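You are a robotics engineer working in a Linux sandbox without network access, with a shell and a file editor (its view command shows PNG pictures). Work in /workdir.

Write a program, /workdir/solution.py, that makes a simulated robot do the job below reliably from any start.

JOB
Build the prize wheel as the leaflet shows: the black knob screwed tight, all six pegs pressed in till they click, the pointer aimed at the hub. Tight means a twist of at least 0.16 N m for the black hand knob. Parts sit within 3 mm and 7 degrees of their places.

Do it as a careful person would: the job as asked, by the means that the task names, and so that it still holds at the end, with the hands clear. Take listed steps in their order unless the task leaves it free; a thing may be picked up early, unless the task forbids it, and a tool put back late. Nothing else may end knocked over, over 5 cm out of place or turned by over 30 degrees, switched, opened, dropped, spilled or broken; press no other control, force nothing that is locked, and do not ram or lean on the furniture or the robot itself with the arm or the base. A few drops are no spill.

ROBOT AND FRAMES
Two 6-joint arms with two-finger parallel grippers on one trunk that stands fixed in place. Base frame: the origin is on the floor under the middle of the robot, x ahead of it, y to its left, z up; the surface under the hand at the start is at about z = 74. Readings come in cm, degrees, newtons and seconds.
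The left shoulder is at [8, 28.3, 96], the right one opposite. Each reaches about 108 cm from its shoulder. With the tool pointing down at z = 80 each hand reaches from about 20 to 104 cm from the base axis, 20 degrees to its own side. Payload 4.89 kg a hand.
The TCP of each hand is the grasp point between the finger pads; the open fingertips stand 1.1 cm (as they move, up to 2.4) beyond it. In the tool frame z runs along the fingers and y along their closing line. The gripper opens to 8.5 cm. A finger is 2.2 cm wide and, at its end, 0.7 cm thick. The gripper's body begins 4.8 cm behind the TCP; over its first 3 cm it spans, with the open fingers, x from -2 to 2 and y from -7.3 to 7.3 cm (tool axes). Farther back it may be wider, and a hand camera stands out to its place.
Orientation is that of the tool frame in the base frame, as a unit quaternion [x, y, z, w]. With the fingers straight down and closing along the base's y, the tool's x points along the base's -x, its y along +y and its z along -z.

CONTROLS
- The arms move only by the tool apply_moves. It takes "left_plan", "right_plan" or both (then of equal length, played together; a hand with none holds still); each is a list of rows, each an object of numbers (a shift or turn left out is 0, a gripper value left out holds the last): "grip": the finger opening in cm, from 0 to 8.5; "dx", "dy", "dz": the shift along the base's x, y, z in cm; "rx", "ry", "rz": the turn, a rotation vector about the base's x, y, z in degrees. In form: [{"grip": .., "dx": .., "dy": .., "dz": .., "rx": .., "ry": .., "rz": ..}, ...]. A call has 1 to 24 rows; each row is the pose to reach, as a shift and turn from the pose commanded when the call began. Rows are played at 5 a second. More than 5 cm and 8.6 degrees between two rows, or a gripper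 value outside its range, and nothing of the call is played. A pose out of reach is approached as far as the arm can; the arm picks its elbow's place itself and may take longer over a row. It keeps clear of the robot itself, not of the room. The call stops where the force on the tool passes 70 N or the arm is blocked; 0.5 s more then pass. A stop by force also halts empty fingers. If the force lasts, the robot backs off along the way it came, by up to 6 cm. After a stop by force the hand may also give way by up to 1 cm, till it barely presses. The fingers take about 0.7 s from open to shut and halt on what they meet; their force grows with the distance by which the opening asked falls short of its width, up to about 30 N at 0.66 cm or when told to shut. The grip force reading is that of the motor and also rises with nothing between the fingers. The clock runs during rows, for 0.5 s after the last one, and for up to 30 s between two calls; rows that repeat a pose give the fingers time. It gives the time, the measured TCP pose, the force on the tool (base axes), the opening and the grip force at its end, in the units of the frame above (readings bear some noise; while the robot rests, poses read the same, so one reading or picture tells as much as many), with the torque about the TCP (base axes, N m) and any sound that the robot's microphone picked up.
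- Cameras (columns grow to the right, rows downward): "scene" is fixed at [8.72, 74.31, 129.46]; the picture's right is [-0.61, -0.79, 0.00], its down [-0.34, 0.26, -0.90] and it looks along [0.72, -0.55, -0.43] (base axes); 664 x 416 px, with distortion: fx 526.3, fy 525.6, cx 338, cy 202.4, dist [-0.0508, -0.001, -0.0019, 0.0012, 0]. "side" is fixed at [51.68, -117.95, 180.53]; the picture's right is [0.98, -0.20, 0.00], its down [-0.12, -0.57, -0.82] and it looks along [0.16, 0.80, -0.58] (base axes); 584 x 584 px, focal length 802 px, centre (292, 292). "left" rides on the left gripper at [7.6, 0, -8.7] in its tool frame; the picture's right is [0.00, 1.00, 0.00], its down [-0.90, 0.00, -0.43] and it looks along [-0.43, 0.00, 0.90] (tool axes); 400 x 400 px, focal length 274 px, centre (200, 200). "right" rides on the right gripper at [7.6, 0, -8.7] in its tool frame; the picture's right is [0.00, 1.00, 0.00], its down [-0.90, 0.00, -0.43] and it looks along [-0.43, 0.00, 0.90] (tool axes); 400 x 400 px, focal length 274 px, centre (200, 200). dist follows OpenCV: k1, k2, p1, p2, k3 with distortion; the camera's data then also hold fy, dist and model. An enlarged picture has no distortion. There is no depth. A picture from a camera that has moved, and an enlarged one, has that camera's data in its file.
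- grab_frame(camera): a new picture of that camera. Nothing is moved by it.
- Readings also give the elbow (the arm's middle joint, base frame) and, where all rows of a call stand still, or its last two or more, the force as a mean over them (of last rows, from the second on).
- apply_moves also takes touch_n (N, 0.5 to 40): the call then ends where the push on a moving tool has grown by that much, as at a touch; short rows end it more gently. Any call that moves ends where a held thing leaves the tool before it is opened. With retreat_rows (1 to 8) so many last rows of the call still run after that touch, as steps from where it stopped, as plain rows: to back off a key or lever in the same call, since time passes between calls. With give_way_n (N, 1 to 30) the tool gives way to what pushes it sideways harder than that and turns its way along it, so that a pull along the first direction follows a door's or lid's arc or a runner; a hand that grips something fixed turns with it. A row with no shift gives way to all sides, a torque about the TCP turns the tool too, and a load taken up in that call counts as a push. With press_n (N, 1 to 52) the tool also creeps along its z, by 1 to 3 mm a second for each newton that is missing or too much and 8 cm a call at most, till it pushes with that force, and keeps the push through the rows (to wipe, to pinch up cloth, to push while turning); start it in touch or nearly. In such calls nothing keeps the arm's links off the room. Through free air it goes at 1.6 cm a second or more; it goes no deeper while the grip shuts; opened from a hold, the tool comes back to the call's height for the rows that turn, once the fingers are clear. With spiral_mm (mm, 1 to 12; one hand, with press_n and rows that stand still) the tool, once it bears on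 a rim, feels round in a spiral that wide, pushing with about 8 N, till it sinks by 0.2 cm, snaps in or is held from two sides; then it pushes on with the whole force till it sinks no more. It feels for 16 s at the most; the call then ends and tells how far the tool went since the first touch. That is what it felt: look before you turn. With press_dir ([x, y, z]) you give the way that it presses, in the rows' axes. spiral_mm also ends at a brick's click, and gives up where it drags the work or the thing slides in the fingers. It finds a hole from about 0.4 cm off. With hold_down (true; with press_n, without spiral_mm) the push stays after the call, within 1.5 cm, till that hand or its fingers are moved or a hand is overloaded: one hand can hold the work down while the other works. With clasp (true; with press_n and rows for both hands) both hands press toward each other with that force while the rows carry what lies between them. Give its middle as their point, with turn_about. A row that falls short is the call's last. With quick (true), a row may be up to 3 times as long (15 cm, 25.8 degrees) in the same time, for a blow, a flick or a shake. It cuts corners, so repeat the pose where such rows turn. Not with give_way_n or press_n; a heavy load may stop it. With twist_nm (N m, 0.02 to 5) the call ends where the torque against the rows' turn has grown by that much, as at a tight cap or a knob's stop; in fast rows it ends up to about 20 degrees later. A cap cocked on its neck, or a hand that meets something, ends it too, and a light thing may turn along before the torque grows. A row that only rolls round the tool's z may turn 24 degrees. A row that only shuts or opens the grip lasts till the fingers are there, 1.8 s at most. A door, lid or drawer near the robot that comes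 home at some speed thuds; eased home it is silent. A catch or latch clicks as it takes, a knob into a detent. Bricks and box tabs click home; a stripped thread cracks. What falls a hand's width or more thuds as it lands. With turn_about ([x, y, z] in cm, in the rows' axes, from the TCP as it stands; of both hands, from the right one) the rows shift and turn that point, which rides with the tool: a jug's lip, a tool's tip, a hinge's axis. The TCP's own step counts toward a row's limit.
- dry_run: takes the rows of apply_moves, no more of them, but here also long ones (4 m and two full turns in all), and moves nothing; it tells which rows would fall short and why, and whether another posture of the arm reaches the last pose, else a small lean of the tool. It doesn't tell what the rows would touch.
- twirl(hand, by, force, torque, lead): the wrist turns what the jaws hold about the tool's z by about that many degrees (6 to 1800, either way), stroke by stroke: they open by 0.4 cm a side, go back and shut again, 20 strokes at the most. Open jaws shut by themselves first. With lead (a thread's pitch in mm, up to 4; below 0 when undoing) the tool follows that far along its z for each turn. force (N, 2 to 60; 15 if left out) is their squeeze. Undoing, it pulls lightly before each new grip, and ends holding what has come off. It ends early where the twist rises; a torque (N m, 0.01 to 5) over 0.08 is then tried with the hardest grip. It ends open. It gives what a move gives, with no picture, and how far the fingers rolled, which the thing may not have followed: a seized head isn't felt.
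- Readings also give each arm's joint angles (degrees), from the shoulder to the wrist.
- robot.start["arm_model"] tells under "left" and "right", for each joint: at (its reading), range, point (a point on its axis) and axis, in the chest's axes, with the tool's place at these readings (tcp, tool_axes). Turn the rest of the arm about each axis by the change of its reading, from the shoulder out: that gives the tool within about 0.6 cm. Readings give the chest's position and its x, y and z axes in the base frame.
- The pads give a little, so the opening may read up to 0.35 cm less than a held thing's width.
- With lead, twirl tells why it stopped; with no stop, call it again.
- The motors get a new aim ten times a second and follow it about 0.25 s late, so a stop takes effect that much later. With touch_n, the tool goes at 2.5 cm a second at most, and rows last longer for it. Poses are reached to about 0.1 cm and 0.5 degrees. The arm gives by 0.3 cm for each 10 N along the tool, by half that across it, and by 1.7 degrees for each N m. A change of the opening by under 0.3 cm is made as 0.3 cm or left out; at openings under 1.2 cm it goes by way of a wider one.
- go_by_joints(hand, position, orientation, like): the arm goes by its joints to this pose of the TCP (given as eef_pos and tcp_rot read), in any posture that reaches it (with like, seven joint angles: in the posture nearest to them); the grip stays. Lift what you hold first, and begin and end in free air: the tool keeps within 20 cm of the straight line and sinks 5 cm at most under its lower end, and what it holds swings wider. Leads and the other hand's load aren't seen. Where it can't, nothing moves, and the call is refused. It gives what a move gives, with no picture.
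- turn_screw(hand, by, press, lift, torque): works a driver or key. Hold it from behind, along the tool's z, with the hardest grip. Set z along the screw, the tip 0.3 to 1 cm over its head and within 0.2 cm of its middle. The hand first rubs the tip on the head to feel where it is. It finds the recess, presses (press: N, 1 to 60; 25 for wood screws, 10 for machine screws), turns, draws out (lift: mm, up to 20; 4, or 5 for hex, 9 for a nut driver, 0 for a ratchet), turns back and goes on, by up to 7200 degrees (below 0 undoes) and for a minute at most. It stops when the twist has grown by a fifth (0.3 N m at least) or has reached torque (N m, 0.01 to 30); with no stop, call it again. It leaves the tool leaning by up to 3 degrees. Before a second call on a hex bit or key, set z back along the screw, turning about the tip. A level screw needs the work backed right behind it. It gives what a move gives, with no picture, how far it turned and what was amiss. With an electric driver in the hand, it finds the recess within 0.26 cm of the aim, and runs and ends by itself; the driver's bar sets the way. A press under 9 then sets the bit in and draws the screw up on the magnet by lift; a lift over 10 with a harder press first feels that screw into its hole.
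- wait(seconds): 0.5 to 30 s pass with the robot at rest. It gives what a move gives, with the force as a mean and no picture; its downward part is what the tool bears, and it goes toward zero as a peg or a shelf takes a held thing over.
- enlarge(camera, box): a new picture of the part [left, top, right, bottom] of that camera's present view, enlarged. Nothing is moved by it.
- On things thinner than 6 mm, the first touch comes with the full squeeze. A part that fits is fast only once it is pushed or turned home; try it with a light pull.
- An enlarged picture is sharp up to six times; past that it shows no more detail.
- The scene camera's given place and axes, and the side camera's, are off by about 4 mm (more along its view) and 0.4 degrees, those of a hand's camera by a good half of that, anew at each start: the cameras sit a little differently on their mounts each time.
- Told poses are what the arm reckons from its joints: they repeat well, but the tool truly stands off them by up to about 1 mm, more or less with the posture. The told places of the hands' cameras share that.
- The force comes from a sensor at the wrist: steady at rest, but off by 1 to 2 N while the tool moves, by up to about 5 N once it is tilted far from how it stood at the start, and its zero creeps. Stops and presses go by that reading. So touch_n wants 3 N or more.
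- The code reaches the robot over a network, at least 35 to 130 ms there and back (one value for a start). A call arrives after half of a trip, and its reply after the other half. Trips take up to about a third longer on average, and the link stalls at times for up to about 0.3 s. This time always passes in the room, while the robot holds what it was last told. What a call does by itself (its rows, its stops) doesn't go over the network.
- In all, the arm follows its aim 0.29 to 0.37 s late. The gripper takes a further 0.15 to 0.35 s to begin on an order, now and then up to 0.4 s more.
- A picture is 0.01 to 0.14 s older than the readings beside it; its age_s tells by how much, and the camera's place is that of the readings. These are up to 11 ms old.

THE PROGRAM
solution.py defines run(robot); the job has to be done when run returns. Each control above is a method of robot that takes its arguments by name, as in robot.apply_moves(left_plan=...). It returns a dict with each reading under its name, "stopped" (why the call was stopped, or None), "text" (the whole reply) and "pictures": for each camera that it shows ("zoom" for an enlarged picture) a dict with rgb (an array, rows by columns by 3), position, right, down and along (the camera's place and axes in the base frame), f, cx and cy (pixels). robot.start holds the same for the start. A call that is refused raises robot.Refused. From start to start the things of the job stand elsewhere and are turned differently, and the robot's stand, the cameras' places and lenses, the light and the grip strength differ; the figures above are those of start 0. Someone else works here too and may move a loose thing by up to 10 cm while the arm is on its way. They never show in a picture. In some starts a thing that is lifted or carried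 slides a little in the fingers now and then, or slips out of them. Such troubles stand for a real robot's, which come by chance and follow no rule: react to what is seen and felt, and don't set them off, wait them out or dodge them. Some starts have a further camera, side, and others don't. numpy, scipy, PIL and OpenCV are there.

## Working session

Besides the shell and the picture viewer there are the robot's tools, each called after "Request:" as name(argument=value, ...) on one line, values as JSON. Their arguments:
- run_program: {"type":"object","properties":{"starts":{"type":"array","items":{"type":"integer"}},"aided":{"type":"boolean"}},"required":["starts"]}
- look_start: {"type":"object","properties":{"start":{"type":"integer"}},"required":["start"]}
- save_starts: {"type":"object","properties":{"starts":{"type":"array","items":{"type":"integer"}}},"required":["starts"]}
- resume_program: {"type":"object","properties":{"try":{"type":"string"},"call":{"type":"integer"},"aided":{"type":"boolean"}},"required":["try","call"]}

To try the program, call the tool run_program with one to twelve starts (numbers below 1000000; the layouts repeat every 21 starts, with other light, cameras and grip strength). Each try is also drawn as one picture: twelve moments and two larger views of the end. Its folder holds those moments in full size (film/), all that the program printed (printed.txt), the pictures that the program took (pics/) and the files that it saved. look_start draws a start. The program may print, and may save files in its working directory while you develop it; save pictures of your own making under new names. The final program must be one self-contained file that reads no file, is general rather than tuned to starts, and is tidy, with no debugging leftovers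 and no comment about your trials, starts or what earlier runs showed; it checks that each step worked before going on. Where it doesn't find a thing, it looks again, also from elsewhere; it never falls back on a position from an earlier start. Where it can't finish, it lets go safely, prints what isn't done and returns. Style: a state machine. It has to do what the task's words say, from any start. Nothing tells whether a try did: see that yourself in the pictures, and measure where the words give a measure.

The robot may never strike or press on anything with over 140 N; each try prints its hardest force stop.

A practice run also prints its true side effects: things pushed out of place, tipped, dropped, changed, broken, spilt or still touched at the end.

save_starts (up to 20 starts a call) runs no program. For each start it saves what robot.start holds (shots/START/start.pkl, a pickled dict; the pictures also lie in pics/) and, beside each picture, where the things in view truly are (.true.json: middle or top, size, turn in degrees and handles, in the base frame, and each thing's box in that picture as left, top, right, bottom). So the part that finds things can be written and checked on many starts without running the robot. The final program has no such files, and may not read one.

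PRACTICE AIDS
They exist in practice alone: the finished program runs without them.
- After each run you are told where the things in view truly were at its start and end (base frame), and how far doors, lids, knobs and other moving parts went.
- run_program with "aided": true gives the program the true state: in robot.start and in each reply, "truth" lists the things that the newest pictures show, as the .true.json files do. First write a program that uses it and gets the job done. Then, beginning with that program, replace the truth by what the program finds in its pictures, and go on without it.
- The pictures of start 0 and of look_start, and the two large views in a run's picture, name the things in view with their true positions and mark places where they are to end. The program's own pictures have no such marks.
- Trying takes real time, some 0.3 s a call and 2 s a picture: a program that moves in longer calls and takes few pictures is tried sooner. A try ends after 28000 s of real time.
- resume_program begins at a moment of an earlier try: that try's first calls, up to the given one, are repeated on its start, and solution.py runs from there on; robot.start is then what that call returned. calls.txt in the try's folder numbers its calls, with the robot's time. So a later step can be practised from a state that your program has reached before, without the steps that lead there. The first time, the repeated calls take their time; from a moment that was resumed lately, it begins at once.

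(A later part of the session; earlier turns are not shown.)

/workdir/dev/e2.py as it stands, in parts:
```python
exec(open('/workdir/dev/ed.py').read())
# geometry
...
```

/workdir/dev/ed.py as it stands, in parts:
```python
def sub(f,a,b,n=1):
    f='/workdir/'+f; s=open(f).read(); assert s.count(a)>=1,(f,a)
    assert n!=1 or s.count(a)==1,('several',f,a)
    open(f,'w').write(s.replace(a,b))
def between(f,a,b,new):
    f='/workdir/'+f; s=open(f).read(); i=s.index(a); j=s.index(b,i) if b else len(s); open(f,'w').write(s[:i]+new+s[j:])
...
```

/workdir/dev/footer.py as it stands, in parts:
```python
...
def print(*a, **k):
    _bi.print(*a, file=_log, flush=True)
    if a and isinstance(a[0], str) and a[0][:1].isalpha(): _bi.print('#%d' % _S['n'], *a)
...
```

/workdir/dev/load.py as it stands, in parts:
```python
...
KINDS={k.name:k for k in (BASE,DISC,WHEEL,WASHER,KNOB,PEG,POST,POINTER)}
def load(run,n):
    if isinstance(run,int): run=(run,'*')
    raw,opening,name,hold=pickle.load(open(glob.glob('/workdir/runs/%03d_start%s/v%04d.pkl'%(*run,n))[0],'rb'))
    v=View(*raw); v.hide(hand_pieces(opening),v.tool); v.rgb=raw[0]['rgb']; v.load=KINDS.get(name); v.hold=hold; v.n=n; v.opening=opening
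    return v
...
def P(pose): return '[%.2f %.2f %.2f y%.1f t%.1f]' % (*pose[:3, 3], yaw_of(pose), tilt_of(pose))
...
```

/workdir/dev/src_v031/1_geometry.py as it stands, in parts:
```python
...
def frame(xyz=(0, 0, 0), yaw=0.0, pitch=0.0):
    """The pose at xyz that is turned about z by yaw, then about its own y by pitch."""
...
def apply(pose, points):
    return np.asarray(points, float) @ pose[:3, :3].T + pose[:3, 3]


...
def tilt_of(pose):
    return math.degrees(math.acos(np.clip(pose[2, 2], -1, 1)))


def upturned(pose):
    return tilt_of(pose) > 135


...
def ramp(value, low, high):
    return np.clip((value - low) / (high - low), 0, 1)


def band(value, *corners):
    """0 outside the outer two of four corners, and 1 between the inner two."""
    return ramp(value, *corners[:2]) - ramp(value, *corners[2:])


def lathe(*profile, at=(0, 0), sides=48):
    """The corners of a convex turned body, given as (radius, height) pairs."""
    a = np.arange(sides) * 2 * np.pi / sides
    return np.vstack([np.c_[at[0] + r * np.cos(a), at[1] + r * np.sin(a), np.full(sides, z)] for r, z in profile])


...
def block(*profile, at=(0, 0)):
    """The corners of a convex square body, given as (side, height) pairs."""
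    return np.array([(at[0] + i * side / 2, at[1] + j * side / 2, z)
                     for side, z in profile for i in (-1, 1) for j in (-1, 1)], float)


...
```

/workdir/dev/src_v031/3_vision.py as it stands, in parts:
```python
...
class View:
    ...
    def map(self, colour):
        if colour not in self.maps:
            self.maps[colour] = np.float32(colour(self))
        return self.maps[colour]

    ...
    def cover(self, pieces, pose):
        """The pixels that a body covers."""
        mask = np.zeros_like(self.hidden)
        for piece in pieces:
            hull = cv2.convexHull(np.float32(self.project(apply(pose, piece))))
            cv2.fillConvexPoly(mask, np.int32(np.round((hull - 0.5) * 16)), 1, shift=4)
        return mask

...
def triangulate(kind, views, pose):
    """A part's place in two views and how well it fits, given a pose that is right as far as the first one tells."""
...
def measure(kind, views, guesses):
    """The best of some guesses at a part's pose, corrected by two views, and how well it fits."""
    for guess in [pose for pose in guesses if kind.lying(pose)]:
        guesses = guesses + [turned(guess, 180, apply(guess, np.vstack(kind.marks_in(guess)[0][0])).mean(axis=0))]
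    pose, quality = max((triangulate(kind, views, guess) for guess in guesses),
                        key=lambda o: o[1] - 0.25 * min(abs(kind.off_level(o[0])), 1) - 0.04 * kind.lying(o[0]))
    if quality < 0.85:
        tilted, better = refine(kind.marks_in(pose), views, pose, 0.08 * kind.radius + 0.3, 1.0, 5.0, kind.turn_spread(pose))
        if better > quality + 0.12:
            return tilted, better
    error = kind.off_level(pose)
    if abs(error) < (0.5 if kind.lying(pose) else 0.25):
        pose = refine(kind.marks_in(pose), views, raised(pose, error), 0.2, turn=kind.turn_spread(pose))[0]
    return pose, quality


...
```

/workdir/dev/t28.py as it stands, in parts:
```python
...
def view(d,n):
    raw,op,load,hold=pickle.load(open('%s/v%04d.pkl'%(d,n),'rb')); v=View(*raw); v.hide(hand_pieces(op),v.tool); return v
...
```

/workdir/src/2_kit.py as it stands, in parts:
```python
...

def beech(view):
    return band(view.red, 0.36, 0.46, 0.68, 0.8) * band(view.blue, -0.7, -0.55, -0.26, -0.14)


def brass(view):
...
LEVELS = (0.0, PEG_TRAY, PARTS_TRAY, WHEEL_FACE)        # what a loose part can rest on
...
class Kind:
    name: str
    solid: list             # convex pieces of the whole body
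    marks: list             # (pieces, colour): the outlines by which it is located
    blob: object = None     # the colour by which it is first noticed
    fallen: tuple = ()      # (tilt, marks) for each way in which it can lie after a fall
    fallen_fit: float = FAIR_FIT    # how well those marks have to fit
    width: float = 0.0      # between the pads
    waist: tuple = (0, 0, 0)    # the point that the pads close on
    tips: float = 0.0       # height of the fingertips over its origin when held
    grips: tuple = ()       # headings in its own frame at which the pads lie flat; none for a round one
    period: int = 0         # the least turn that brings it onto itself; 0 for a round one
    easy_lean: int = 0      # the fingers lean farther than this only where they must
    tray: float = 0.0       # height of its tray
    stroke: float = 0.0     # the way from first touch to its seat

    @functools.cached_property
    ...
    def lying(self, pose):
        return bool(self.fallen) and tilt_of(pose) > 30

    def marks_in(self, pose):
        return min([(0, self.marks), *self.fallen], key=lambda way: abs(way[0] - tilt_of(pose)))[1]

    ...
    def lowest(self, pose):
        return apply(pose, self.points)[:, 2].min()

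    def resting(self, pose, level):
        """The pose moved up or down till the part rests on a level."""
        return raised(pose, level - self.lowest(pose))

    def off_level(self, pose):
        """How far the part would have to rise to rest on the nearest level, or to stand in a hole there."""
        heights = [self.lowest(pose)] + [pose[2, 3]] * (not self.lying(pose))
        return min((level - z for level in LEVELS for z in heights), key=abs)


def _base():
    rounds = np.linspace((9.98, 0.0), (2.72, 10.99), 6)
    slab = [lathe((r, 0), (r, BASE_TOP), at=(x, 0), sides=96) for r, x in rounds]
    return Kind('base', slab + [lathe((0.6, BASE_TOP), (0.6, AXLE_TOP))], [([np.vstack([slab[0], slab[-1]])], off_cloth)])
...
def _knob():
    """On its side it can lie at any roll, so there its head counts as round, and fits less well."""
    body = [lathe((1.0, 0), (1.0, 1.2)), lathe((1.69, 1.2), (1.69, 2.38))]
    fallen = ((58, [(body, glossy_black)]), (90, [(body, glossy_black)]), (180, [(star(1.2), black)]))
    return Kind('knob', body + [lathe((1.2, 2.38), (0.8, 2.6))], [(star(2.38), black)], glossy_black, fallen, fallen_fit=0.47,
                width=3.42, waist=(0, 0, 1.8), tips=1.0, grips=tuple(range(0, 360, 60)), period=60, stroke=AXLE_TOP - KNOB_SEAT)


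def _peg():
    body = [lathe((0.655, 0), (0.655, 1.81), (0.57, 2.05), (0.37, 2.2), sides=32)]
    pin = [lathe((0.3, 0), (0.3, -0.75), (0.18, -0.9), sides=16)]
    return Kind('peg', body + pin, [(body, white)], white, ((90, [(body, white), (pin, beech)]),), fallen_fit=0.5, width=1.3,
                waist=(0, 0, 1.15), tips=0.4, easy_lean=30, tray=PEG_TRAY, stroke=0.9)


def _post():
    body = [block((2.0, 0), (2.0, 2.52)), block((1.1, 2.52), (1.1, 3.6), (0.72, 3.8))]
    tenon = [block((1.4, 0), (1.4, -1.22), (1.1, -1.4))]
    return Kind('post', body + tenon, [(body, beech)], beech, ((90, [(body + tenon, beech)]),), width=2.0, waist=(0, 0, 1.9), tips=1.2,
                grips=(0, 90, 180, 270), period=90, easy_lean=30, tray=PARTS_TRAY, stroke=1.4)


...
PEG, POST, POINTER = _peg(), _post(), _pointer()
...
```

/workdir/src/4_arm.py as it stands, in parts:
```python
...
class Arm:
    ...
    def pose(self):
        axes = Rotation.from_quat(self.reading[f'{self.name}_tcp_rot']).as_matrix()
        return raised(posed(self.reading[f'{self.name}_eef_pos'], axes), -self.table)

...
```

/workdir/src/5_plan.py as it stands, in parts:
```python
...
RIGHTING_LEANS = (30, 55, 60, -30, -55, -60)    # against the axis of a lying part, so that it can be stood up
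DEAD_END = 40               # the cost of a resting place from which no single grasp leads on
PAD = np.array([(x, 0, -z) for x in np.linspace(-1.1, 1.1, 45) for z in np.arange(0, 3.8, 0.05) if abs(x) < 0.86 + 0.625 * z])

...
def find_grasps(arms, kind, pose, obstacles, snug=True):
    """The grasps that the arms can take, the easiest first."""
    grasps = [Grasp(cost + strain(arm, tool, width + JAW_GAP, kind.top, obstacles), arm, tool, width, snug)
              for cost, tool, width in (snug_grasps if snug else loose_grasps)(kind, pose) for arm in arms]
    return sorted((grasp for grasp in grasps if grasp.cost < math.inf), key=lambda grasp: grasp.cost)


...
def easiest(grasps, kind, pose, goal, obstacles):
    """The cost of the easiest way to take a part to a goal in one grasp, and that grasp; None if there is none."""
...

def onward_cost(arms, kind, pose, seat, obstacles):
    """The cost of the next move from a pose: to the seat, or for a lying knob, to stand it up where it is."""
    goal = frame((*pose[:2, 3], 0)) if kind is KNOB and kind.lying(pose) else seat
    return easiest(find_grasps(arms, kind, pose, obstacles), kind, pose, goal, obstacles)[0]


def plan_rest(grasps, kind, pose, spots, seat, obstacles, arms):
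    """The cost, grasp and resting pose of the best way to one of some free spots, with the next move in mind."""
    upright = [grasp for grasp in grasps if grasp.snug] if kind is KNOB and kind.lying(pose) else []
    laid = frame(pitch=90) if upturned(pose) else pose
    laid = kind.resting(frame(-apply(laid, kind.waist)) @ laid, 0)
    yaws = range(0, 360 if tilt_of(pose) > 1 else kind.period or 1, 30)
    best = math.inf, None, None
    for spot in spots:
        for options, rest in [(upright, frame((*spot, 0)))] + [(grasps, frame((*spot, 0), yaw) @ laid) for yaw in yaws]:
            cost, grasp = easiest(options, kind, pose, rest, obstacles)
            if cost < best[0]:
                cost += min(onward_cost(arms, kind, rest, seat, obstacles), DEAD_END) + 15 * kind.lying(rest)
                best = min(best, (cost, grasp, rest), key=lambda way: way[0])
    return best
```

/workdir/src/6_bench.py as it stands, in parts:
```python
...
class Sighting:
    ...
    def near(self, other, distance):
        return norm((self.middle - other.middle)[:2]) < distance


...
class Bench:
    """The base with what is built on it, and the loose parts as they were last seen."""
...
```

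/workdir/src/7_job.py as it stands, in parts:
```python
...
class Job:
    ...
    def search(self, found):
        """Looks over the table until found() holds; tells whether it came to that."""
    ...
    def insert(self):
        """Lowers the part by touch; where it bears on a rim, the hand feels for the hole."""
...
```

```bash
cd /workdir; cat dev/load.py; cat dev/ed.py; cat dev/footer.py; cat dev/mkdrop.sh dev/exp_drop.py; cat dev/brief.py; ls runs | tail -30
```

```text
import pickle, glob, sys
exec(''.join(open(f).read() for f in sorted(glob.glob('/workdir/src/[1-9]_*.py'))))
np.set_printoptions(precision=2,suppress=True,linewidth=200)
KINDS={k.name:k for k in (BASE,DISC,WHEEL,WASHER,KNOB,PEG,POST,POINTER)}
def load(run,n):
    if isinstance(run,int): run=(run,'*')
    raw,opening,name,hold=pickle.load(open(glob.glob('/workdir/runs/%03d_start%s/v%04d.pkl'%(*run,n))[0],'rb'))
    v=View(*raw); v.hide(hand_pieces(opening),v.tool); v.rgb=raw[0]['rgb']; v.load=KINDS.get(name); v.hold=hold; v.n=n; v.opening=opening
    return v
def show(ims,cols=4,size=400):
    out=[]
    for im in ims:
        if im.ndim==2: im=np.dstack([np.uint8(np.clip(im,0,1)*255)]*3)
        out.append(cv2.resize(im,(size,size),interpolation=cv2.INTER_CUBIC))
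    while len(out)%cols: out.append(np.zeros_like(out[0]))
    cv2.imwrite('/workdir/dev/a.png',np.vstack([np.hstack(out[i:i+cols]) for i in range(0,len(out),cols)])[...,::-1])
def pic(v): return np.uint8(255*(v.rgb/255.)**.75)
def P(pose): return '[%.2f %.2f %.2f y%.1f t%.1f]' % (*pose[:3, 3], yaw_of(pose), tilt_of(pose))
def draw(v,pieces,pose,im=None,col=(255,0,255)):
    im=pic(v).copy() if im is None else im
    for p in outline(v,pieces,inv(v.eye)@pose)[1]: cv2.circle(im,tuple(np.int32(p)),1,col,-1)
    return im
def sub(f,a,b,n=1):
    f='/workdir/'+f; s=open(f).read(); assert s.count(a)>=1,(f,a)
    assert n!=1 or s.count(a)==1,('several',f,a)
    open(f,'w').write(s.replace(a,b))
def between(f,a,b,new):
    f='/workdir/'+f; s=open(f).read(); i=s.index(a); j=s.index(b,i) if b else len(s); open(f,'w').write(s[:i]+new+s[j:])
G,K,V,A,P,B,J=['src/'+x for x in ('1_geometry.py','2_kit.py','3_vision.py','4_arm.py','5_plan.py','6_bench.py','7_job.py')]


# ======================= development logging =======================
import time as _time, traceback as _tb, pickle as _pk, sys as _sys
np.set_printoptions(precision=2, suppress=True, linewidth=220)
_S = {'n': 0, 'truth': {}, 'pic': 0}
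import builtins as _bi
_log = open('log.txt', 'w')
def print(*a, **k):
    _bi.print(*a, file=_log, flush=True)
    if a and isinstance(a[0], str) and a[0][:1].isalpha(): _bi.print('#%d' % _S['n'], *a)
def _p(pose): return '[%.2f %.2f %.2f y%.1f t%.1f]' % (*pose[:3, 3], yaw_of(pose), tilt_of(pose))
def _t(pose): return '[%.2f %.2f %.2f y%.1f l%.1f]' % (*pose[:3, 3], yaw_of(pose), lean_of(pose))
_call = Arm.call
def call(self, control, **a):
    try: return _call(self, control, **a)
    finally: _logcall(self, a)
def _logcall(self, a):
    _S['n'] += 1; R = self.reading; r = R['stopped']
    extra = [l for l in R['text'].split('\n') if l.strip() and not l.startswith(('left_', 'right_', 'chest', 'time_s', 'left joints', 'right joints', 'stopped in', 'truth'))]
    o = {k: v for k, v in a.items() if not k.endswith('_plan') and k != 'press_dir'}
    print('   #%d t%.0f %s %s %s F%s T%s o%.2f %s %s' % (_S['n'], R['time_s'], self.name[0], o or '', _t(self.pose), self.force, R[self.name + '_torque'], self.opening, ('STOP ' + r[:330].replace('the force on the tool changed by as much as was asked; the commanded pose now lies on the row\'s line, as far along as the tool got', 'touch')) if r else '', extra or ''))
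Arm.call = call
_View = View.__init__
def vinit(self, picture, *a):
    _View(self, picture, *a); self.rgb = picture['rgb']; _S['n'] += 1; self.n = _S['n']
    self.raw = ({k: picture[k] for k in ('rgb', 'f', 'cx', 'cy')}, *a)
View.__init__ = vinit
_look = Arm.look
def look(self, *a):
    v = _look(self, *a)
    _pk.dump((v.raw, self.opening, self.load and self.load.name, self.hold), open('v%04d.pkl' % v.n, 'wb'))
    return v
Arm.look = look
_fit = fit
def fit(marks, views, place, spread, reach=12, values=None):
    v, q = _fit(marks, views, place, spread, reach, values)
    if _S.get('quiet'): return v, q
    for view in views:
        im = cv2.resize(np.uint8(255 * (view.rgb / 255.) ** .75), None, fx=1.5, fy=1.5, interpolation=cv2.INTER_CUBIC)
        for pieces, colour in marks:
            t = trace(view, pieces, None, place(v, view), 3); px = view.pixels(apply(place(v, view), t.points)); g = t.gaps(place(v, view))
            for p, w, gg in zip(px, t.weights, g): cv2.circle(im, tuple(np.int32(p * 1.5)), 1, (0, 255, 0) if w > .5 and abs(gg) < 2 else (255, 0, 0), -1)
        _S['pic'] += 1; cv2.imwrite('f%04d_%03d_%s_%02d.jpg' % (view.n, _S['pic'], marks[0][1].__name__, q * 99), im[..., ::-1])
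    print('      fit v%d %s q%.2f' % (views[0].n, marks[0][1].__name__, q), v)
    return v, q
_refine = refine
def refine(*a, **k):
    p, q = _refine(*a, **k); _S.get('quiet') or print('        ->', _p(p)); return p, q
def _wrap(name):
    f = getattr(Job, name)
    def g(self):
        print('== %s %s  cpu %.0f' % (name, self.step.kind.name if self.step else '', _time.process_time()))
        r = f(self)
        if name == 'survey': print('   base', _p(self.bench.base)); [print('   ', s.kind.name, _p(s.pose), '%.2f' % s.score) for s in self.bench.loose]
        if name == 'find': print('   chose', _p(self.part.pose), '%.2f' % self.part.score, 'of', ['%.0f,%.0f,%.1f:%.2f' % (*s.pose[:3, 3], s.score) for s in self.bench.sightings(self.step.kind)])
        if name == 'plan' and self.grasp: print('   grasp', self.grasp.arm.name, _t(self.grasp.tool), '%.1f' % self.grasp.cost, self.grasp.snug, self.rest is not None and _p(self.rest))
        if name == 'calibrate': print('   tables', [a.table for a in self.arms])
        return r
    setattr(Job, name, g)
for _s in State:
    if hasattr(Job, _s.name.lower()): _wrap(_s.name.lower())
_gap = Job.gap
def gap(self):
    g = _gap(self)
    if _S.get('gap') != _S['n']: print('      gap %.2f' % g)
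    _S['gap'] = _S['n']; return g
Job.gap = gap
_aim = Job.aim
def aim(self):
    arm = self.arm; kind = arm.load
    try:
        return _aim(self)
    finally:
        tr = arm.robot.last.get('truth')
        if tr and arm.load:
            tr = tr['things'] if isinstance(tr, dict) else tr
            mid = apply(arm.pose @ arm.hold, (-.36 if kind is POINTER else 0, 0, (kind.top + kind.bottom) / 2)) + (0, 0, 74)
            t = min((t for t in tr if 'centre' in t), key=lambda t: norm(np.array(t['centre']) - mid) + 50 * (kind.name not in t['name']))
            d = arm.pose[:3, :3].T @ (np.array(t['centre']) - mid)
            print('      HOLD v%d %s true offset' % (_S['n'], kind.name), d, 'yaw', t.get('yaw'), 'tilt', t.get('tilt'), 'SLID' if norm(d) > .2 else '')
Job.aim = aim
_measure = measure
def measure(kind, views, guesses):
    _S['quiet'] = True
    p, q = _measure(kind, views, guesses); _S['quiet'] = False
    print('      measure v%d %s %d guesses -> %s q%.2f' % (views[0].n, kind.name, len(guesses), _p(p), q)); return p, q
class _Robot:
    def __init__(self, robot): self.r, self.start, self.Refused, self.last = robot, robot.start, robot.Refused, robot.start
    def __getattr__(self, name):
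        def f(**k):
            self.last = getattr(self.r, name)(**k); return self.last
        return f
def run(robot):
    robot = _Robot(robot)
    try:
        Job(robot).run()
    except Exception:
        print(' ' + _tb.format_exc()); print('CRASH', _tb.format_exc().strip().split('\n')[-1])
#!/bin/bash
cd /workdir; ./build.sh; sed "s/CHANCES/$1/" dev/exp_drop.py >> solution.py

# ---- experiment: let parts go on their way
import random as _rnd
_CHANCE = CHANCES
def _maybe_drop(state):
    def g(self):
        arm, kind = self.arm, self.step.kind
        if self.step in _S.setdefault('tried', []): return state(self)
        _S['tried'].append(self.step)
        if _rnd.random() > _CHANCE.get(kind.name, 0): return state(self)
        arm.go(arm.aloft(arm.aim))
        a, b = arm.aim[:3, 3], (self.bench.seat(self.step) if self.rest is None else self.rest)[:3, 3]
        goal = arm.within_reach(frame((*((b - a) * _rnd.choice((0.03, _rnd.uniform(0.1, 1.0))))[:2], 0)) @ arm.aim)
        n = max(int(norm(goal[:3, 3] - a) / 2.5), 3)
        path = [frame((goal[:3, 3] - a) * i / n) @ arm.aim for i in range(1, n + 1)][-22:]
        rows = [row(t[:3, 3] - a, np.eye(3), kind.width + 2 if i >= len(path) - 3 else None) for i, t in enumerate(path)]
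        arm.aim = path[-1]; arm.play(rows)
        print('DROP', kind.name, 'at', goal[:2, 3])
        arm.set_grip(0)
    return g
Job.aim = _maybe_drop(Job.aim)
Job.set_down = _maybe_drop(Job.set_down)
import sys,re,glob
# brief.py runglob : one line per step
for f in sorted(glob.glob('/workdir/runs/'+sys.argv[1]+'/log.txt')):
    print('##',f.split('/')[-2]); line=''; st=''; L=open(f).read().split('\n')
    for i,l in enumerate(L):
        if l.startswith('=='):
            st=l.split()[1]
            if st=='find': print(line); line='%s:'%l.split()[2][:4]
            if st in('set_down','recover','click','review'): line+=' <%s>'%st
            continue
        m=re.match(r'\s+#(\d+) t(\d+) (\w)',l)
        if m:
            n,arm=m[1],m[3]
            if 'spiral' in l: line+=' SPIRAL#'+n
            if 'heard' in l: line+=' '+'/'.join(re.findall(r"heard: ([\w ,]+)",l))
            if 'left the tool' in l: line+=' DROP#'+n
            if 'out of reach' in l: line+=' REACH#'+n
            if 'TWIST' in l or 'torque grew' in l: line+=' tw'
            if st=='tighten' and 'o3.' in l and 'twist_nm' not in l and ' tw' in line: line+=' '+re.search(r'T\[[^\]]*, (\S+)\]',l)[1]
            if st=='pick' and 'touch_n' in l: line+=' %s#%s l%s'%(arm,n,re.search(r' l(-?\d+)',l[l.index('['):])[1])
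        m=re.match(r'\s+gap (\S+)',l)
        if m: line+=' g'+m[1]
        m=re.match(r'\s+fit v(\d+) (\w+) q(\S+)',l)
        if m and float(m[3])<0.7 and '->' in L[i+1]: line+=' (v%s %s %s)'%(m[1],m[2],m[3])
        if 'SLID' in l: line+=' SLID'+re.search(r'v\d+',l)[0]+re.search(r'\[.*\]',l)[0]+l[l.index('tilt'):].split('SLID')[0]
        if l[:1].isalpha(): line+=' !!'+l[:70]
        if st=='check' and 'painted' in l and '->' in L[i+1] and len(L)>i+3 and 'off_cloth' in L[i+2]:
            y=[float(re.search(r'y(\S+)',x)[1]) for x in (L[i+1],L[i+3])]; line+=' w%+.0f'%((y[0]-y[1]+180)%360-180)
    print(line)
032_start31
033_start36
033_start39
033_start40
034_start42
034_start43
034_start44
034_start45
034_start46
034_start47
034_start48
034_start49
034_start50
034_start51
034_start52
034_start53
035_start54
035_start55
035_start56
035_start57
035_start58
035_start59
036_start60
036_start61
036_start63
036_start64
036_start65
036_start66
036_start67
036_start68
```

```bash
cd /workdir; grep -n "measure v.*post\|^[a-z]" runs/036_start67/log.txt | tail -30; cat > /tmp/t.py <<'E'
exec(open('/workdir/dev/load.py').read())
import re,os
# hue of the post in every successful measure over the recent runs
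rows=[]
for f in sorted(glob.glob('/workdir/runs/03[2-6]_*/log.txt')):
    d=os.path.dirname(f); run=tuple(int(x) for x in re.findall(r'(\d+)_start(\d+)',d)[0])
    for m in re.finditer(r'measure v(\d+) post \d+ guesses -> \[(\S+) (\S+) (\S+) y(\S+) t(\S+)\] q(\S+)',open(f).read()):
        n=int(m[1]); x,y,z,yaw,t,q=map(float,m.groups()[1:])
        if q<0.65: continue
        v=load(run,n); pose=frame((x,y,z),yaw,t)
        c=cv2.erode(v.cover(POST.marks_in(pose)[0][0],pose),np.ones((7,7),np.uint8))>0
        print(run,n,'t%.0f q%.2f'%(t,q),'red',np.percentile(v.red[c],[5,50,95]),'blue',np.percentile(v.blue[c],[5,50,95]),'light',np.percentile(v.light[c],[5,50,95]),'map %.2f'%v.map(beech)[c].mean())
E
python3 /tmp/t.py
```

```text
84:aim: the disc slipped out of the fingers
184:aim: the washer slipped out of the fingers
255:aim: the knob slipped out of the fingers
505:aim: the peg slipped out of the fingers
637:      measure v425 post 3 guesses -> [83.51 -11.27 2.05 y0.1 t0.0] q1.00
653:aim: the post slipped out of the fingers
669:      measure v448 post 1 guesses -> [77.42 -8.24 -0.67 y-19.3 t0.0] q0.59
676:      measure v455 post 1 guesses -> [79.90 11.23 6.96 y-165.0 t90.0] q0.23
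688:      measure v470 post 1 guesses -> [77.33 -7.88 0.93 y71.1 t0.0] q0.21
693:      measure v475 post 1 guesses -> [76.02 14.16 1.55 y70.6 t0.0] q0.34
710:      measure v499 post 1 guesses -> [77.35 -8.43 0.06 y71.0 t3.4] q0.47
731:find: the post is nowhere to be seen
747:      measure v543 post 2 guesses -> [77.18 -8.79 -0.45 y71.2 t0.0] q0.34
752:      measure v548 post 2 guesses -> [77.46 -8.27 -0.70 y71.4 t0.0] q0.41
765:      measure v564 post 1 guesses -> [77.57 13.95 2.95 y44.8 t0.0] q0.14
786:find: the post is nowhere to be seen
803:      measure v609 post 1 guesses -> [77.31 -7.31 -0.82 y7.3 t0.0] q0.27
811:      measure v617 post 1 guesses -> [76.77 14.13 0.36 y112.6 t90.0] q0.15
816:      measure v622 post 1 guesses -> [76.72 12.41 3.80 y-14.1 t0.0] q0.23
821:      measure v627 post 1 guesses -> [75.45 12.53 2.55 y72.8 t90.0] q0.32
831:      measure v639 post 2 guesses -> [77.64 -9.78 3.45 y70.4 t0.0] q0.31
852:find: the post is nowhere to be seen
868:      measure v683 post 3 guesses -> [76.92 -9.74 1.00 y71.2 t90.0] q0.97
894:      measure v705 post 3 guesses -> [59.86 -6.77 1.01 y71.7 t90.1] q0.94
946:aim: the pointer slipped out of the fingers
998:the prize wheel is built
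(32, 28) 400 t0 q1.00 red [0.51 0.56 0.61] blue [-0.45 -0.32 -0.25] light [-0.05  0.31  0.67] map 0.99
(32, 30) 438 t0 q1.00 red [0.5  0.55 0.63] blue [-0.47 -0.32 -0.23] light [-0.21  0.05  0.42] map 0.97
(33, 36) 353 t0 q0.98 red [0.5  0.54 0.59] blue [-0.44 -0.31 -0.24] light [-0.    0.26  0.55] map 0.98
(33, 39) 339 t0 q1.00 red [0.54 0.58 0.62] blue [-0.46 -0.39 -0.32] light [0.01 0.23 0.52] map 1.00
(33, 40) 349 t0 q0.99 red [0.52 0.55 0.61] blue [-0.43 -0.3  -0.24] light [-0.18  0.21  0.61] map 0.98
(34, 42) 330 t0 q1.00 red [0.51 0.56 0.6 ] blue [-0.43 -0.33 -0.26] light [-0.06  0.26  0.69] map 1.00
(34, 43) 355 t0 q1.00 red [0.51 0.55 0.6 ] blue [-0.47 -0.36 -0.27] light [-0.03  0.22  0.7 ] map 1.00
(34, 44) 314 t0 q1.00 red [0.5  0.56 0.61] blue [-0.44 -0.34 -0.26] light [-0.13  0.27  0.74] map 0.99
(34, 45) 346 t0 q0.99 red [0.52 0.56 0.61] blue [-0.44 -0.31 -0.25] light [-0.03  0.21  0.53] map 0.98
(34, 46) 343 t0 q1.00 red [0.51 0.56 0.6 ] blue [-0.44 -0.31 -0.25] light [0.06 0.31 0.68] map 0.99
(34, 47) 330 t0 q1.00 red [0.51 0.55 0.6 ] blue [-0.45 -0.31 -0.24] light [-0.08  0.25  0.64] map 0.98
(34, 48) 340 t0 q1.00 red [0.5  0.55 0.59] blue [-0.41 -0.3  -0.25] light [0.12 0.35 0.63] map 0.99
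(34, 49) 382 t0 q1.00 red [0.51 0.55 0.6 ] blue [-0.43 -0.31 -0.25] light [0.13 0.38 0.71] map 0.99
(34, 50) 338 t0 q0.99 red [0.52 0.56 0.61] blue [-0.46 -0.39 -0.32] light [0.1  0.27 0.56] map 1.00
(34, 51) 329 t0 q1.00 red [0.48 0.54 0.61] blue [-0.45 -0.3  -0.24] light [-0.22  0.26  0.67] map 0.98
(34, 52) 325 t0 q1.00 red [0.49 0.53 0.58] blue [-0.51 -0.4  -0.32] light [-0.43 -0.26  0.16] map 1.00
(34, 53) 337 t0 q1.00 red [0.54 0.58 0.62] blue [-0.47 -0.39 -0.31] light [0.11 0.27 0.58] map 1.00
(35, 54) 438 t0 q1.00 red [0.52 0.56 0.6 ] blue [-0.47 -0.39 -0.32] light [-0.    0.21  0.51] map 1.00
(35, 55) 507 t0 q1.00 red [0.52 0.56 0.6 ] blue [-0.45 -0.36 -0.28] light [-0.09  0.16  0.64] map 1.00
(35, 59) 465 t0 q1.00 red [0.52 0.56 0.61] blue [-0.45 -0.33 -0.26] light [-0.06  0.25  0.76] map 0.99
(35, 59) 486 t0 q0.99 red [0.49 0.53 0.58] blue [-0.44 -0.3  -0.19] light [-0.12  0.18  0.49] map 0.85
(36, 60) 445 t0 q1.00 red [0.54 0.58 0.63] blue [-0.48 -0.39 -0.31] light [-0.07  0.17  0.46] map 1.00
(36, 60) 470 t32 q0.66 red [0.03 0.52 0.61] blue [-0.44 -0.29  0.07] light [-0.17 -0.04  0.45] map 0.52
(36, 60) 505 t90 q0.96 red [0.47 0.55 0.59] blue [-0.42 -0.33 -0.29] light [-0.44  0.46  0.59] map 0.99
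(36, 60) 535 t90 q0.96 red [0.48 0.53 0.57] blue [-0.34 -0.23 -0.2 ] light [-0.21  0.48  0.6 ] map 0.78
(36, 60) 568 t90 q0.90 red [0.49 0.56 0.6 ] blue [-0.4  -0.35 -0.26] light [-0.08  0.52  0.62] map 0.97
(36, 60) 599 t90 q1.00 red [0.49 0.55 0.59] blue [-0.37 -0.31 -0.27] light [-0.29  0.39  0.49] map 1.00
(36, 60) 631 t90 q0.98 red [0.48 0.56 0.59] blue [-0.45 -0.34 -0.29] light [-0.6   0.36  0.48] map 0.99
(36, 60) 663 t90 q0.99 red [0.5  0.54 0.58] blue [-0.38 -0.3  -0.26] light [-0.23  0.51  0.62] map 0.99
(36, 60) 695 t90 q0.96 red [0.5  0.57 0.6 ] blue [-0.4  -0.35 -0.27] light [-0.03  0.45  0.55] map 0.98
(36, 60) 726 t90 q0.99 red [0.49 0.55 0.59] blue [-0.37 -0.32 -0.28] light [-0.26  0.41  0.51] map 1.00
(36, 60) 758 t90 q0.96 red [0.47 0.55 0.59] blue [-0.44 -0.33 -0.29] light [-0.53  0.41  0.53] map 0.99
(36, 60) 790 t90 q0.99 red [0.5  0.54 0.58] blue [-0.38 -0.3  -0.26] light [-0.23  0.51  0.61] map 0.99
(36, 60) 822 t90 q0.97 red [0.51 0.57 0.6 ] blue [-0.4  -0.36 -0.27] light [-0.06  0.4   0.51] map 0.98
(36, 61) 429 t0 q0.99 red [0.5  0.55 0.6 ] blue [-0.48 -0.34 -0.26] light [-0.13  0.23  0.64] map 0.99
(36, 61) 452 t0 q0.95 red [0.46 0.52 0.63] blue [-0.52 -0.28 -0.14] light [-0.23  0.14  0.69] map 0.70
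(36, 63) 373 t0 q1.00 red [0.5  0.55 0.59] blue [-0.46 -0.36 -0.28] light [-0.09  0.25  0.68] map 1.00
(36, 63) 398 t13 q0.66 red [0.51 0.54 0.57] blue [-0.34 -0.3  -0.28] light [0.25 0.56 0.63] map 1.00
(36, 63) 403 t90 q0.97 red [0.5  0.54 0.57] blue [-0.33 -0.3  -0.23] light [0.11 0.5  0.57] map 0.97
(36, 63) 424 t90 q0.98 red [0.5  0.53 0.56] blue [-0.36 -0.31 -0.26] light [0.25 0.68 0.76] map 1.00
(36, 65) 466 t0 q0.90 red [0.52 0.57 0.87] blue [-0.46 -0.35 -0.25] light [-0.33  0.17  0.63] map 0.90
(36, 65) 489 t90 q0.92 red [0.48 0.5  0.57] blue [-0.4  -0.18 -0.14] light [-0.27  0.45  0.6 ] map 0.43
(36, 65) 565 t90 q0.99 red [0.5  0.54 0.58] blue [-0.4  -0.35 -0.3 ] light [-0.12  0.54  0.66] map 1.00
(36, 67) 425 t0 q1.00 red [0.51 0.55 0.6 ] blue [-0.42 -0.3  -0.24] light [-0.02  0.29  0.63] map 0.98
(36, 67) 683 t90 q0.97 red [0.48 0.54 0.58] blue [-0.37 -0.32 -0.29] light [0.01 0.66 0.77] map 1.00
(36, 67) 705 t90 q0.94 red [0.44 0.51 0.54] blue [-0.4  -0.23 -0.2 ] light [-0.45  0.67  0.78] map 0.75
(36, 68) 624 t0 q1.00 red [0.5  0.55 0.6 ] blue [-0.42 -0.29 -0.23] light [0.01 0.27 0.68] map 0.97
(36, 68) 664 t90 q0.98 red [0.5  0.53 0.57] blue [-0.46 -0.32 -0.27] light [-0.47  0.51  0.65] map 1.00
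```

```bash
cd /workdir; cat > /tmp/t.py <<'E'
exec(open('/workdir/dev/load.py').read())
import re,os
for run,n,p in [((36,67),448,(76.92,-9.74,1.0)),((36,67),499,(76.92,-9.74,1.0)),((36,67),543,(76.92,-9.74,1.0)),((36,67),609,(76.92,-9.74,1.0))]:
    v=load(run,n); pose=frame(p,71.2,90)
    c=cv2.erode(v.cover(POST.marks_in(pose)[0][0],pose),np.ones((7,7),np.uint8))>0
    print(run,n,'red',np.percentile(v.red[c],[5,50,95]),'blue',np.percentile(v.blue[c],[5,50,95]),'light',np.percentile(v.light[c],[5,50,95]),'map %.2f'%v.map(beech)[c].mean())
# walnut: base in the first measure_base; birch: round the post in its tray
for f in sorted(glob.glob('/workdir/runs/03[3-6]_*/log.txt')):
    d=os.path.dirname(f); run=tuple(int(x) for x in re.findall(r'(\d+)_start(\d+)',d)[0]); s=open(f).read()
    m=re.search(r'fit v(\d+) off_cloth q(0\.9\d|1\.00).*\n\s+-> \[(\S+) (\S+) (\S+) y(\S+)',s)
    v=load(run,int(m[1])); pose=frame(list(map(float,m.groups()[2:5])),float(m[6]))
    c=(cv2.erode(v.cover([lathe((9,2))],pose),np.ones((7,7),np.uint8))>0)&(v.hidden==0)
    out='%s walnut r%s b%s l%s'%(run,*[np.percentile(a[c],[5,50,95]) for a in (v.red,v.blue,v.light)])
    m=re.search(r'measure v(\d+) post \d+ guesses -> \[(\S+) (\S+) (2\.0\d) y(\S+) t0',s)
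    if m:
        v=load(run,int(m[1])); pose=frame(list(map(float,m.groups()[1:4])),float(m[5]))
        c=(v.cover([block((3.2,0))],pose)>0)&(cv2.dilate(v.cover(POST.solid,pose),np.ones((9,9),np.uint8))==0)&(v.hidden==0)
        out+='  birch r%s b%s l%s'%tuple(np.percentile(a[c],[5,50,95]) for a in (v.red,v.blue,v.light))
    print(out)
E
python3 /tmp/t.py
```

```text
(36, 67) 448 red [0.44 0.51 0.54] blue [-0.33 -0.21 -0.18] light [-0.38  0.72  0.81] map 0.56
(36, 67) 499 red [0.44 0.52 0.55] blue [-0.33 -0.22 -0.19] light [-0.34  0.67  0.78] map 0.65
(36, 67) 543 red [0.47 0.54 0.57] blue [-0.33 -0.29 -0.26] light [0.12 0.69 0.78] map 0.99
(36, 67) 609 red [0.47 0.51 0.54] blue [-0.36 -0.21 -0.17] light [-0.55  0.61  0.71] map 0.61
(33, 36) walnut r[0.38 0.47 0.52] b[-0.19 -0.08  0.03] l[-0.27 -0.05  0.16]  birch r[0.34 0.36 0.39] b[-0.09 -0.04 -0.02] l[0.08 0.25 0.4 ]
(33, 39) walnut r[0.37 0.46 0.52] b[-0.12 -0.02  0.08] l[-0.09  0.16  0.38]  birch r[0.37 0.38 0.39] b[-0.1  -0.07 -0.05] l[-0.26  0.21  0.31]
(33, 40) walnut r[0.37 0.45 0.51] b[-0.15 -0.05  0.04] l[-0.23  0.07  0.32]  birch r[0.36 0.37 0.38] b[-0.07 -0.05 -0.04] l[-0.08  0.27  0.37]
(34, 42) walnut r[0.37 0.45 0.51] b[-0.15 -0.04  0.05] l[-0.21  0.06  0.29]  birch r[0.35 0.37 0.38] b[-0.09 -0.05 -0.04] l[-0.11  0.31  0.47]
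(34, 43) walnut r[0.41 0.47 0.52] b[-0.18 -0.09  0.01] l[-0.21  0.01  0.22]  birch r[0.35 0.36 0.38] b[-0.1  -0.06 -0.04] l[-0.03  0.33  0.47]
(34, 44) walnut r[0.39 0.48 0.54] b[-0.17 -0.08  0.03] l[-0.44 -0.16  0.14]  birch r[0.35 0.37 0.38] b[-0.08 -0.06 -0.04] l[-0.1   0.39  0.53]
(34, 45) walnut r[0.42 0.49 0.53] b[-0.18 -0.09  0.01] l[-0.32 -0.1   0.09]  birch r[0.36 0.38 0.39] b[-0.07 -0.04 -0.03] l[-0.    0.24  0.35]
(34, 46) walnut r[0.38 0.46 0.52] b[-0.15 -0.05  0.05] l[-0.25  0.    0.23]  birch r[0.36 0.37 0.38] b[-0.07 -0.05 -0.04] l[0.07 0.34 0.46]
(34, 47) walnut r[0.4  0.47 0.52] b[-0.18 -0.09  0.01] l[-0.37 -0.15  0.09]  birch r[0.35 0.36 0.38] b[-0.08 -0.06 -0.04] l[-0.13  0.29  0.4 ]
(34, 48) walnut r[0.37 0.45 0.52] b[-0.14 -0.02  0.07] l[-0.18  0.06  0.28]  birch r[0.36 0.37 0.38] b[-0.06 -0.05 -0.03] l[0.1  0.32 0.43]
(34, 49) walnut r[0.38 0.47 0.53] b[-0.15 -0.04  0.07] l[-0.23  0.03  0.29]  birch r[0.35 0.37 0.38] b[-0.08 -0.05 -0.04] l[0.11 0.4  0.51]
(34, 50) walnut r[0.38 0.45 0.52] b[-0.14 -0.03  0.07] l[-0.28 -0.02  0.24]  birch r[0.35 0.36 0.38] b[-0.08 -0.07 -0.05] l[-0.03  0.21  0.34]
(34, 51) walnut r[0.39 0.46 0.51] b[-0.15 -0.06  0.03] l[-0.44 -0.18  0.14]  birch r[0.35 0.36 0.38] b[-0.08 -0.06 -0.04] l[-0.16  0.33  0.45]
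(34, 52) walnut r[0.31 0.42 0.49] b[-0.13 -0.02  0.08] l[-0.22  0.1   0.4 ]  birch r[0.32 0.34 0.36] b[-0.12 -0.08 -0.06] l[-0.55 -0.18 -0.03]
(34, 53) walnut r[0.4  0.49 0.55] b[-0.15 -0.04  0.07] l[-0.32 -0.04  0.22]  birch r[0.37 0.38 0.4 ] b[-0.08 -0.06 -0.05] l[0.04 0.23 0.36]
(35, 54) walnut r[0.37 0.45 0.51] b[-0.14 -0.04  0.06] l[-0.17  0.08  0.31]  birch r[0.35 0.36 0.38] b[-0.1  -0.08 -0.06] l[-0.22  0.18  0.29]
(35, 55) walnut r[0.39 0.47 0.53] b[-0.15 -0.04  0.07] l[-0.27  0.    0.28]  birch r[0.35 0.37 0.38] b[-0.09 -0.05 -0.04] l[-0.1   0.33  0.47]
(35, 56) walnut r[0.39 0.48 0.53] b[-0.15 -0.05  0.07] l[-0.15  0.1   0.4 ]
(35, 57) walnut r[0.35 0.44 0.5 ] b[-0.17 -0.05  0.05] l[-0.32 -0.04  0.25]
(35, 58) walnut r[0.41 0.49 0.55] b[-0.17 -0.07  0.04] l[-0.19  0.05  0.25]
(35, 59) walnut r[0.4  0.48 0.53] b[-0.15 -0.05  0.04] l[-0.34 -0.11  0.13]  birch r[0.35 0.37 0.38] b[-0.08 -0.05 -0.04] l[-0.01  0.41  0.53]
(36, 60) walnut r[0.37 0.46 0.52] b[-0.13 -0.02  0.08] l[-0.18  0.06  0.26]  birch r[0.36 0.38 0.4 ] b[-0.12 -0.07 -0.05] l[-0.35  0.13  0.23]
(36, 61) walnut r[0.37 0.45 0.51] b[-0.15 -0.04  0.06] l[-0.08  0.19  0.42]  birch r[0.35 0.36 0.37] b[-0.09 -0.06 -0.05] l[-0.03  0.31  0.41]
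(36, 63) walnut r[0.38 0.47 0.53] b[-0.14 -0.03  0.07] l[-0.24  0.02  0.23]  birch r[0.34 0.36 0.38] b[-0.11 -0.07 -0.05] l[-0.12  0.3   0.47]
(36, 64) walnut r[0.39 0.47 0.53] b[-0.16 -0.05  0.05] l[-0.35 -0.09  0.17]
(36, 65) walnut r[0.4  0.49 0.54] b[-0.17 -0.08  0.03] l[-0.31 -0.05  0.21]  birch r[0.36 0.4  1.24] b[-0.08 -0.03  0.1 ] l[-0.27  0.32  0.53]
(36, 66) walnut r[0.41 0.48 0.53] b[-0.16 -0.08  0.02] l[-0.28 -0.06  0.18]
(36, 67) walnut r[0.37 0.46 0.51] b[-0.17 -0.07  0.03] l[-0.3  -0.04  0.18]  birch r[0.35 0.36 0.38] b[-0.07 -0.05 -0.03] l[0.01 0.3  0.42]
(36, 68) walnut r[0.41 0.48 0.53] b[-0.17 -0.08  0.02] l[-0.42 -0.19  0.04]  birch r[0.36 0.37 0.38] b[-0.07 -0.05 -0.04] l[0.06 0.36 0.48]
```

```bash
cd /workdir; cat > /tmp/e.py <<'E'
exec(open('/workdir/dev/ed.py').read())
sub(K,'''def beech(view):
    return band(view.red, 0.36, 0.46, 0.68, 0.8) * band(view.blue, -0.7, -0.55, -0.26, -0.14)
''','''def beech(view):
    sheen = 0.1 * ramp(view.light, 0.25, 0.5)
    return band(view.red, 0.36, 0.46, 0.68, 0.8) * ramp(view.blue, -0.7, -0.55) * ramp(sheen - view.blue, 0.14, 0.26)
''')
sub(K,'''    width: float = 0.0      # between the pads
''','''    stands: bool = False    # whether it can be stood up again on the bare table
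    width: float = 0.0      # between the pads
''')
sub(K,'''fallen, fallen_fit=0.47,
                width=3.42,''','''fallen, fallen_fit=0.47, stands=True,
                width=3.42,''')
sub(K,'''    return Kind('peg', body + pin, [(body, white)], white, ((90, [(body, white), (pin, beech)]),), fallen_fit=0.5, width=1.3,
''','''    fallen = tuple((tilt, [(body, white), (pin, beech)]) for tilt in (90, 180))
    return Kind('peg', body + pin, [(body, white)], white, fallen, fallen_fit=0.5, width=1.3,
''')
sub(K,'''((90, [(body + tenon, beech)]),), width=2.0, waist=(0, 0, 1.9), tips=1.2,
                grips=''','''((90, [(body + tenon, beech)]),), stands=True, width=2.0,
                waist=(0, 0, 1.9), tips=1.2, grips=''')
between(P,'def onward_cost',None,'''def onward_cost(arms, kind, pose, seat, obstacles):
    """The cost of the next move from a pose: to the seat, or for a lying part, to stand it up where it is."""
    grasps = find_grasps(arms, kind, pose, obstacles)
    cost = easiest(grasps, kind, pose, seat, obstacles)[0]
    if cost == math.inf and kind.stands and kind.lying(pose):
        cost = easiest(grasps, kind, pose, kind.resting(frame(pose[:3, 3]), 0), obstacles)[0] + REGRASP
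    return cost


def plan_rest(grasps, kind, pose, spots, seat, obstacles, arms):
    """The cost, grasp and resting pose of the best way to one of some free spots, with the next move in mind."""
    laid = frame(pitch=90) if upturned(pose) else pose
    laid = kind.resting(frame(-apply(laid, kind.waist)) @ laid, 0)
    ways = [(grasps, frame(yaw=yaw) @ laid) for yaw in range(0, 360 if tilt_of(pose) > 1 else kind.period or 1, 30)]
    if kind.stands and kind.lying(pose):
        ways.insert(0, ([grasp for grasp in grasps if grasp.snug], kind.resting(frame(), 0)))
    best = math.inf, None, None
    for spot, (options, attitude) in itertools.product(spots, ways):
        rest = frame((*spot, 0)) @ attitude
        cost, grasp = easiest(options, kind, pose, rest, obstacles)
        if cost < best[0]:
            cost += min(onward_cost(arms, kind, rest, seat, obstacles), DEAD_END) + REGRASP * kind.lying(rest)
            best = min(best, (cost, grasp, rest), key=lambda way: way[0])
    return best


''')
sub(P,'''DEAD_END = 40               # the cost of a resting place from which no single grasp leads on
''','''REGRASP = 10                # the cost of one more grasp on a part's way
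DEAD_END = 40               # the cost of a resting place from which no grasp leads on
''')
sub(V,'''    pose, quality = max((triangulate(kind, views, guess) for guess in guesses),
                        key=lambda o: o[1] - 0.25 * min(abs(kind.off_level(o[0])), 1) - 0.04 * kind.lying(o[0]))
''','''    pose, quality = max((triangulate(kind, views, guess) for guess in guesses), key=lambda o: o[1] - kind.oddness(o[0]))
''')
sub(K,'''        return min((level - z for level in LEVELS for z in heights), key=abs)
''','''        return min((level - z for level in LEVELS for z in heights), key=abs)

    def oddness(self, pose):
        """How much a pose speaks against the fit that gave it: off a level, fallen over or sunk into the table."""
        return 0.25 * min(abs(self.off_level(pose)), 1) + 0.04 * self.lying(pose) + 0.2 * (self.lowest(pose) < -0.3)
''')
E
python3 /tmp/e.py; tail -c 200 src/5_plan.py | cat -A | tail -5; head -3 src/6_bench.py; grep -n "measure v.*peg\|^[a-z]" runs/036_start66/log.txt | tail -32
```

```text
         cost += min(onward_cost(arms, kind, rest, seat, obstacles), DEAD_END) + REGRASP * kind.lying(rest)$
            best = min(best, (cost, grasp, rest), key=lambda way: way[0])$
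    return best$
$
$
# ---------------------------------------------------------------------------- what stands where

FAR_EDGE = 104.0            # no hand reaches beyond this
957:      measure v809 peg 3 guesses -> [80.54 -23.38 0.44 y0.0 t0.0] q0.99
964:      measure v817 peg 1 guesses -> [85.67 53.06 0.00 y0.0 t0.0] q0.38
969:      measure v822 peg 1 guesses -> [87.17 56.78 0.65 y-179.6 t90.0] q0.22
974:      measure v827 peg 1 guesses -> [76.34 61.39 2.21 y56.6 t90.0] q0.12
992:      measure v854 peg 1 guesses -> [76.84 63.91 5.55 y-0.0 t0.0] q0.13
1010:      measure v881 peg 1 guesses -> [70.08 70.95 1.65 y-89.7 t90.0] q0.19
1021:      measure v896 peg 1 guesses -> [102.71 75.79 0.65 y87.9 t90.0] q0.22
1039:      measure v923 peg 1 guesses -> [78.89 61.85 2.71 y93.6 t90.0] q0.15
1058:find: the peg is nowhere to be seen
1074:      measure v965 peg 3 guesses -> [80.53 -23.37 0.39 y-0.0 t0.0] q0.98
1082:      measure v974 peg 2 guesses -> [85.67 51.69 6.94 y-0.4 t90.0] q0.45
1087:      measure v979 peg 1 guesses -> [86.42 55.34 6.94 y179.8 t90.0] q0.32
1105:      measure v1006 peg 1 guesses -> [78.45 64.04 0.90 y0.0 t0.0] q0.24
1110:      measure v1011 peg 1 guesses -> [70.69 65.58 7.67 y90.8 t90.0] q0.12
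1115:      measure v1016 peg 1 guesses -> [80.19 67.20 -3.66 y-124.0 t90.0] q0.04
1127:      measure v1032 peg 1 guesses -> [102.88 75.05 0.66 y90.6 t90.0] q0.17
1147:      measure v1062 peg 1 guesses -> [70.17 62.08 0.50 y-0.0 t0.0] q0.13
1167:find: the peg is nowhere to be seen
1183:      measure v1105 peg 3 guesses -> [80.58 -23.37 0.32 y-0.0 t0.0] q1.00
1190:      measure v1113 peg 1 guesses -> [84.90 53.30 2.05 y-0.0 t0.0] q0.37
1195:      measure v1118 peg 1 guesses -> [86.57 67.67 2.21 y-179.5 t90.0] q0.25
1200:      measure v1123 peg 1 guesses -> [86.62 56.88 2.21 y-179.9 t90.0] q0.27
1205:      measure v1128 peg 1 guesses -> [84.73 71.28 2.21 y-0.3 t90.0] q0.26
1223:      measure v1155 peg 1 guesses -> [78.92 63.11 0.90 y-0.0 t0.0] q0.18
1228:      measure v1160 peg 1 guesses -> [84.96 60.47 2.05 y-0.0 t0.0] q0.34
1233:      measure v1165 peg 1 guesses -> [78.76 61.90 3.24 y95.5 t90.0] q0.17
1244:      measure v1180 peg 1 guesses -> [102.93 76.42 0.66 y91.1 t90.0] q0.09
1249:      measure v1185 peg 1 guesses -> [94.45 68.25 0.26 y0.0 t0.0] q0.33
1267:      measure v1212 peg 1 guesses -> [69.94 69.87 2.20 y-88.6 t90.0] q0.15
1286:      measure v1241 peg 1 guesses -> [70.50 62.98 -1.04 y0.0 t0.0] q0.13
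1305:find: the peg is nowhere to be seen
1308:not done: peg, post, pointer
```

```bash
cd /workdir; cat > /tmp/t.py <<'E'
exec(open('/workdir/dev/load.py').read())
import re,os,time
def second(run,n):
    k=n+1
    while not glob.glob('/workdir/runs/%03d_start%d/v%04d.pkl'%(*run,k)): k+=1
    return k
def redo(run,n,kind,p):
    views=[load(run,n),load(run,second(run,n))]; b=Bench(); part=Sighting(kind,p,1)
    seen = sorted((new for new in b.spot(kind, views[0]) if new.near(part, 3)), key=lambda new: norm(new.middle - part.middle))
    t=time.time(); g=[new.pose for new in seen if new.near(seen[0], 1.2)] + [part.pose]
    pose,q=measure(kind,views,g)
    return pose,q,len(g),time.time()-t
for n in (809,965,1105):
    p,q,k,t=redo((36,66),n,PEG,frame((80.54,-23.38,0.9))); print(n,P(p),'%.2f'%q,k,'%.1fs'%t)
for n in (448,499,543,609):
    p,q,k,t=redo((36,67),n,POST,frame((77.3,-8.3,1.4))); print(n,P(p),'%.2f'%q,k,'%.1fs'%t)
bad=0;tot=0
for f in sorted(glob.glob('/workdir/runs/03[4-6]_*/log.txt')):
    d=os.path.dirname(f); run=tuple(int(x) for x in re.findall(r'(\d+)_start(\d+)',d)[0])
    for m in re.finditer(r'measure v(\d+) (post|peg) \d+ guesses -> \[(\S+) (\S+) (\S+) y(\S+) t(\S+)\] q(\S+)',open(f).read()):
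        n=int(m[1]); kind=KINDS[m[2]]; x,y,z,yaw,t,q=map(float,m.groups()[2:])
        if q<0.6: continue
        old=frame((x,y,z),yaw,t); p,q2,k,tt=redo(run,n,kind,old); tot+=1
        if norm(p[:3,3]-old[:3,3])>0.1 or abs(tilt_of(p)-t)>3 or q2<q-0.1: print(run,n,kind.name,P(old),q,'->',P(p),'%.2f'%q2); bad+=1
print(bad,tot)
E
timeout 570 python3 /tmp/t.py
```

```text
809 [80.55 -23.39 2.20 y14.9 t180.0] 0.99 4 1.3s
965 [80.53 -23.37 2.20 y81.6 t180.0] 0.96 4 1.2s
1105 [80.56 -23.37 2.20 y-171.8 t180.0] 1.00 4 1.3s
448 [77.51 -7.63 -0.00 y-8.3 t0.0] 0.31 2 0.5s
499 [77.49 -7.64 -0.00 y-4.0 t0.0] 0.27 2 0.5s
543 [77.41 -8.28 -0.57 y-18.6 t0.0] 0.40 2 0.4s
609 [76.93 -9.76 1.00 y71.2 t90.0] 0.92 3 0.5s
(36, 63) 398 post [86.97 4.77 -0.45 y53.6 t13.1] 0.66 -> [86.30 3.93 1.00 y54.1 t90.0] 0.99
(36, 65) 496 post [73.78 1.99 -0.51 y30.1 t5.4] 0.6 -> [74.42 0.55 1.00 y120.3 t90.0] 0.98
(36, 66) 453 peg [80.55 -23.37 0.44 y0.0 t0.0] 1.0 -> [80.56 -23.38 2.20 y9.3 t180.0] 0.97
(36, 66) 620 peg [80.54 -23.39 0.44 y0.0 t0.0] 0.95 -> [80.53 -23.38 2.20 y-128.9 t180.0] 0.96
(36, 66) 809 peg [80.54 -23.38 0.44 y0.0 t0.0] 0.99 -> [80.55 -23.39 2.20 y14.9 t180.0] 0.99
(36, 66) 965 peg [80.53 -23.37 0.39 y0.0 t0.0] 0.98 -> [80.53 -23.37 2.20 y81.6 t180.0] 0.96
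(36, 66) 1105 peg [80.58 -23.37 0.32 y0.0 t0.0] 1.0 -> [80.56 -23.37 2.20 y-171.8 t180.0] 1.00
7 211
```

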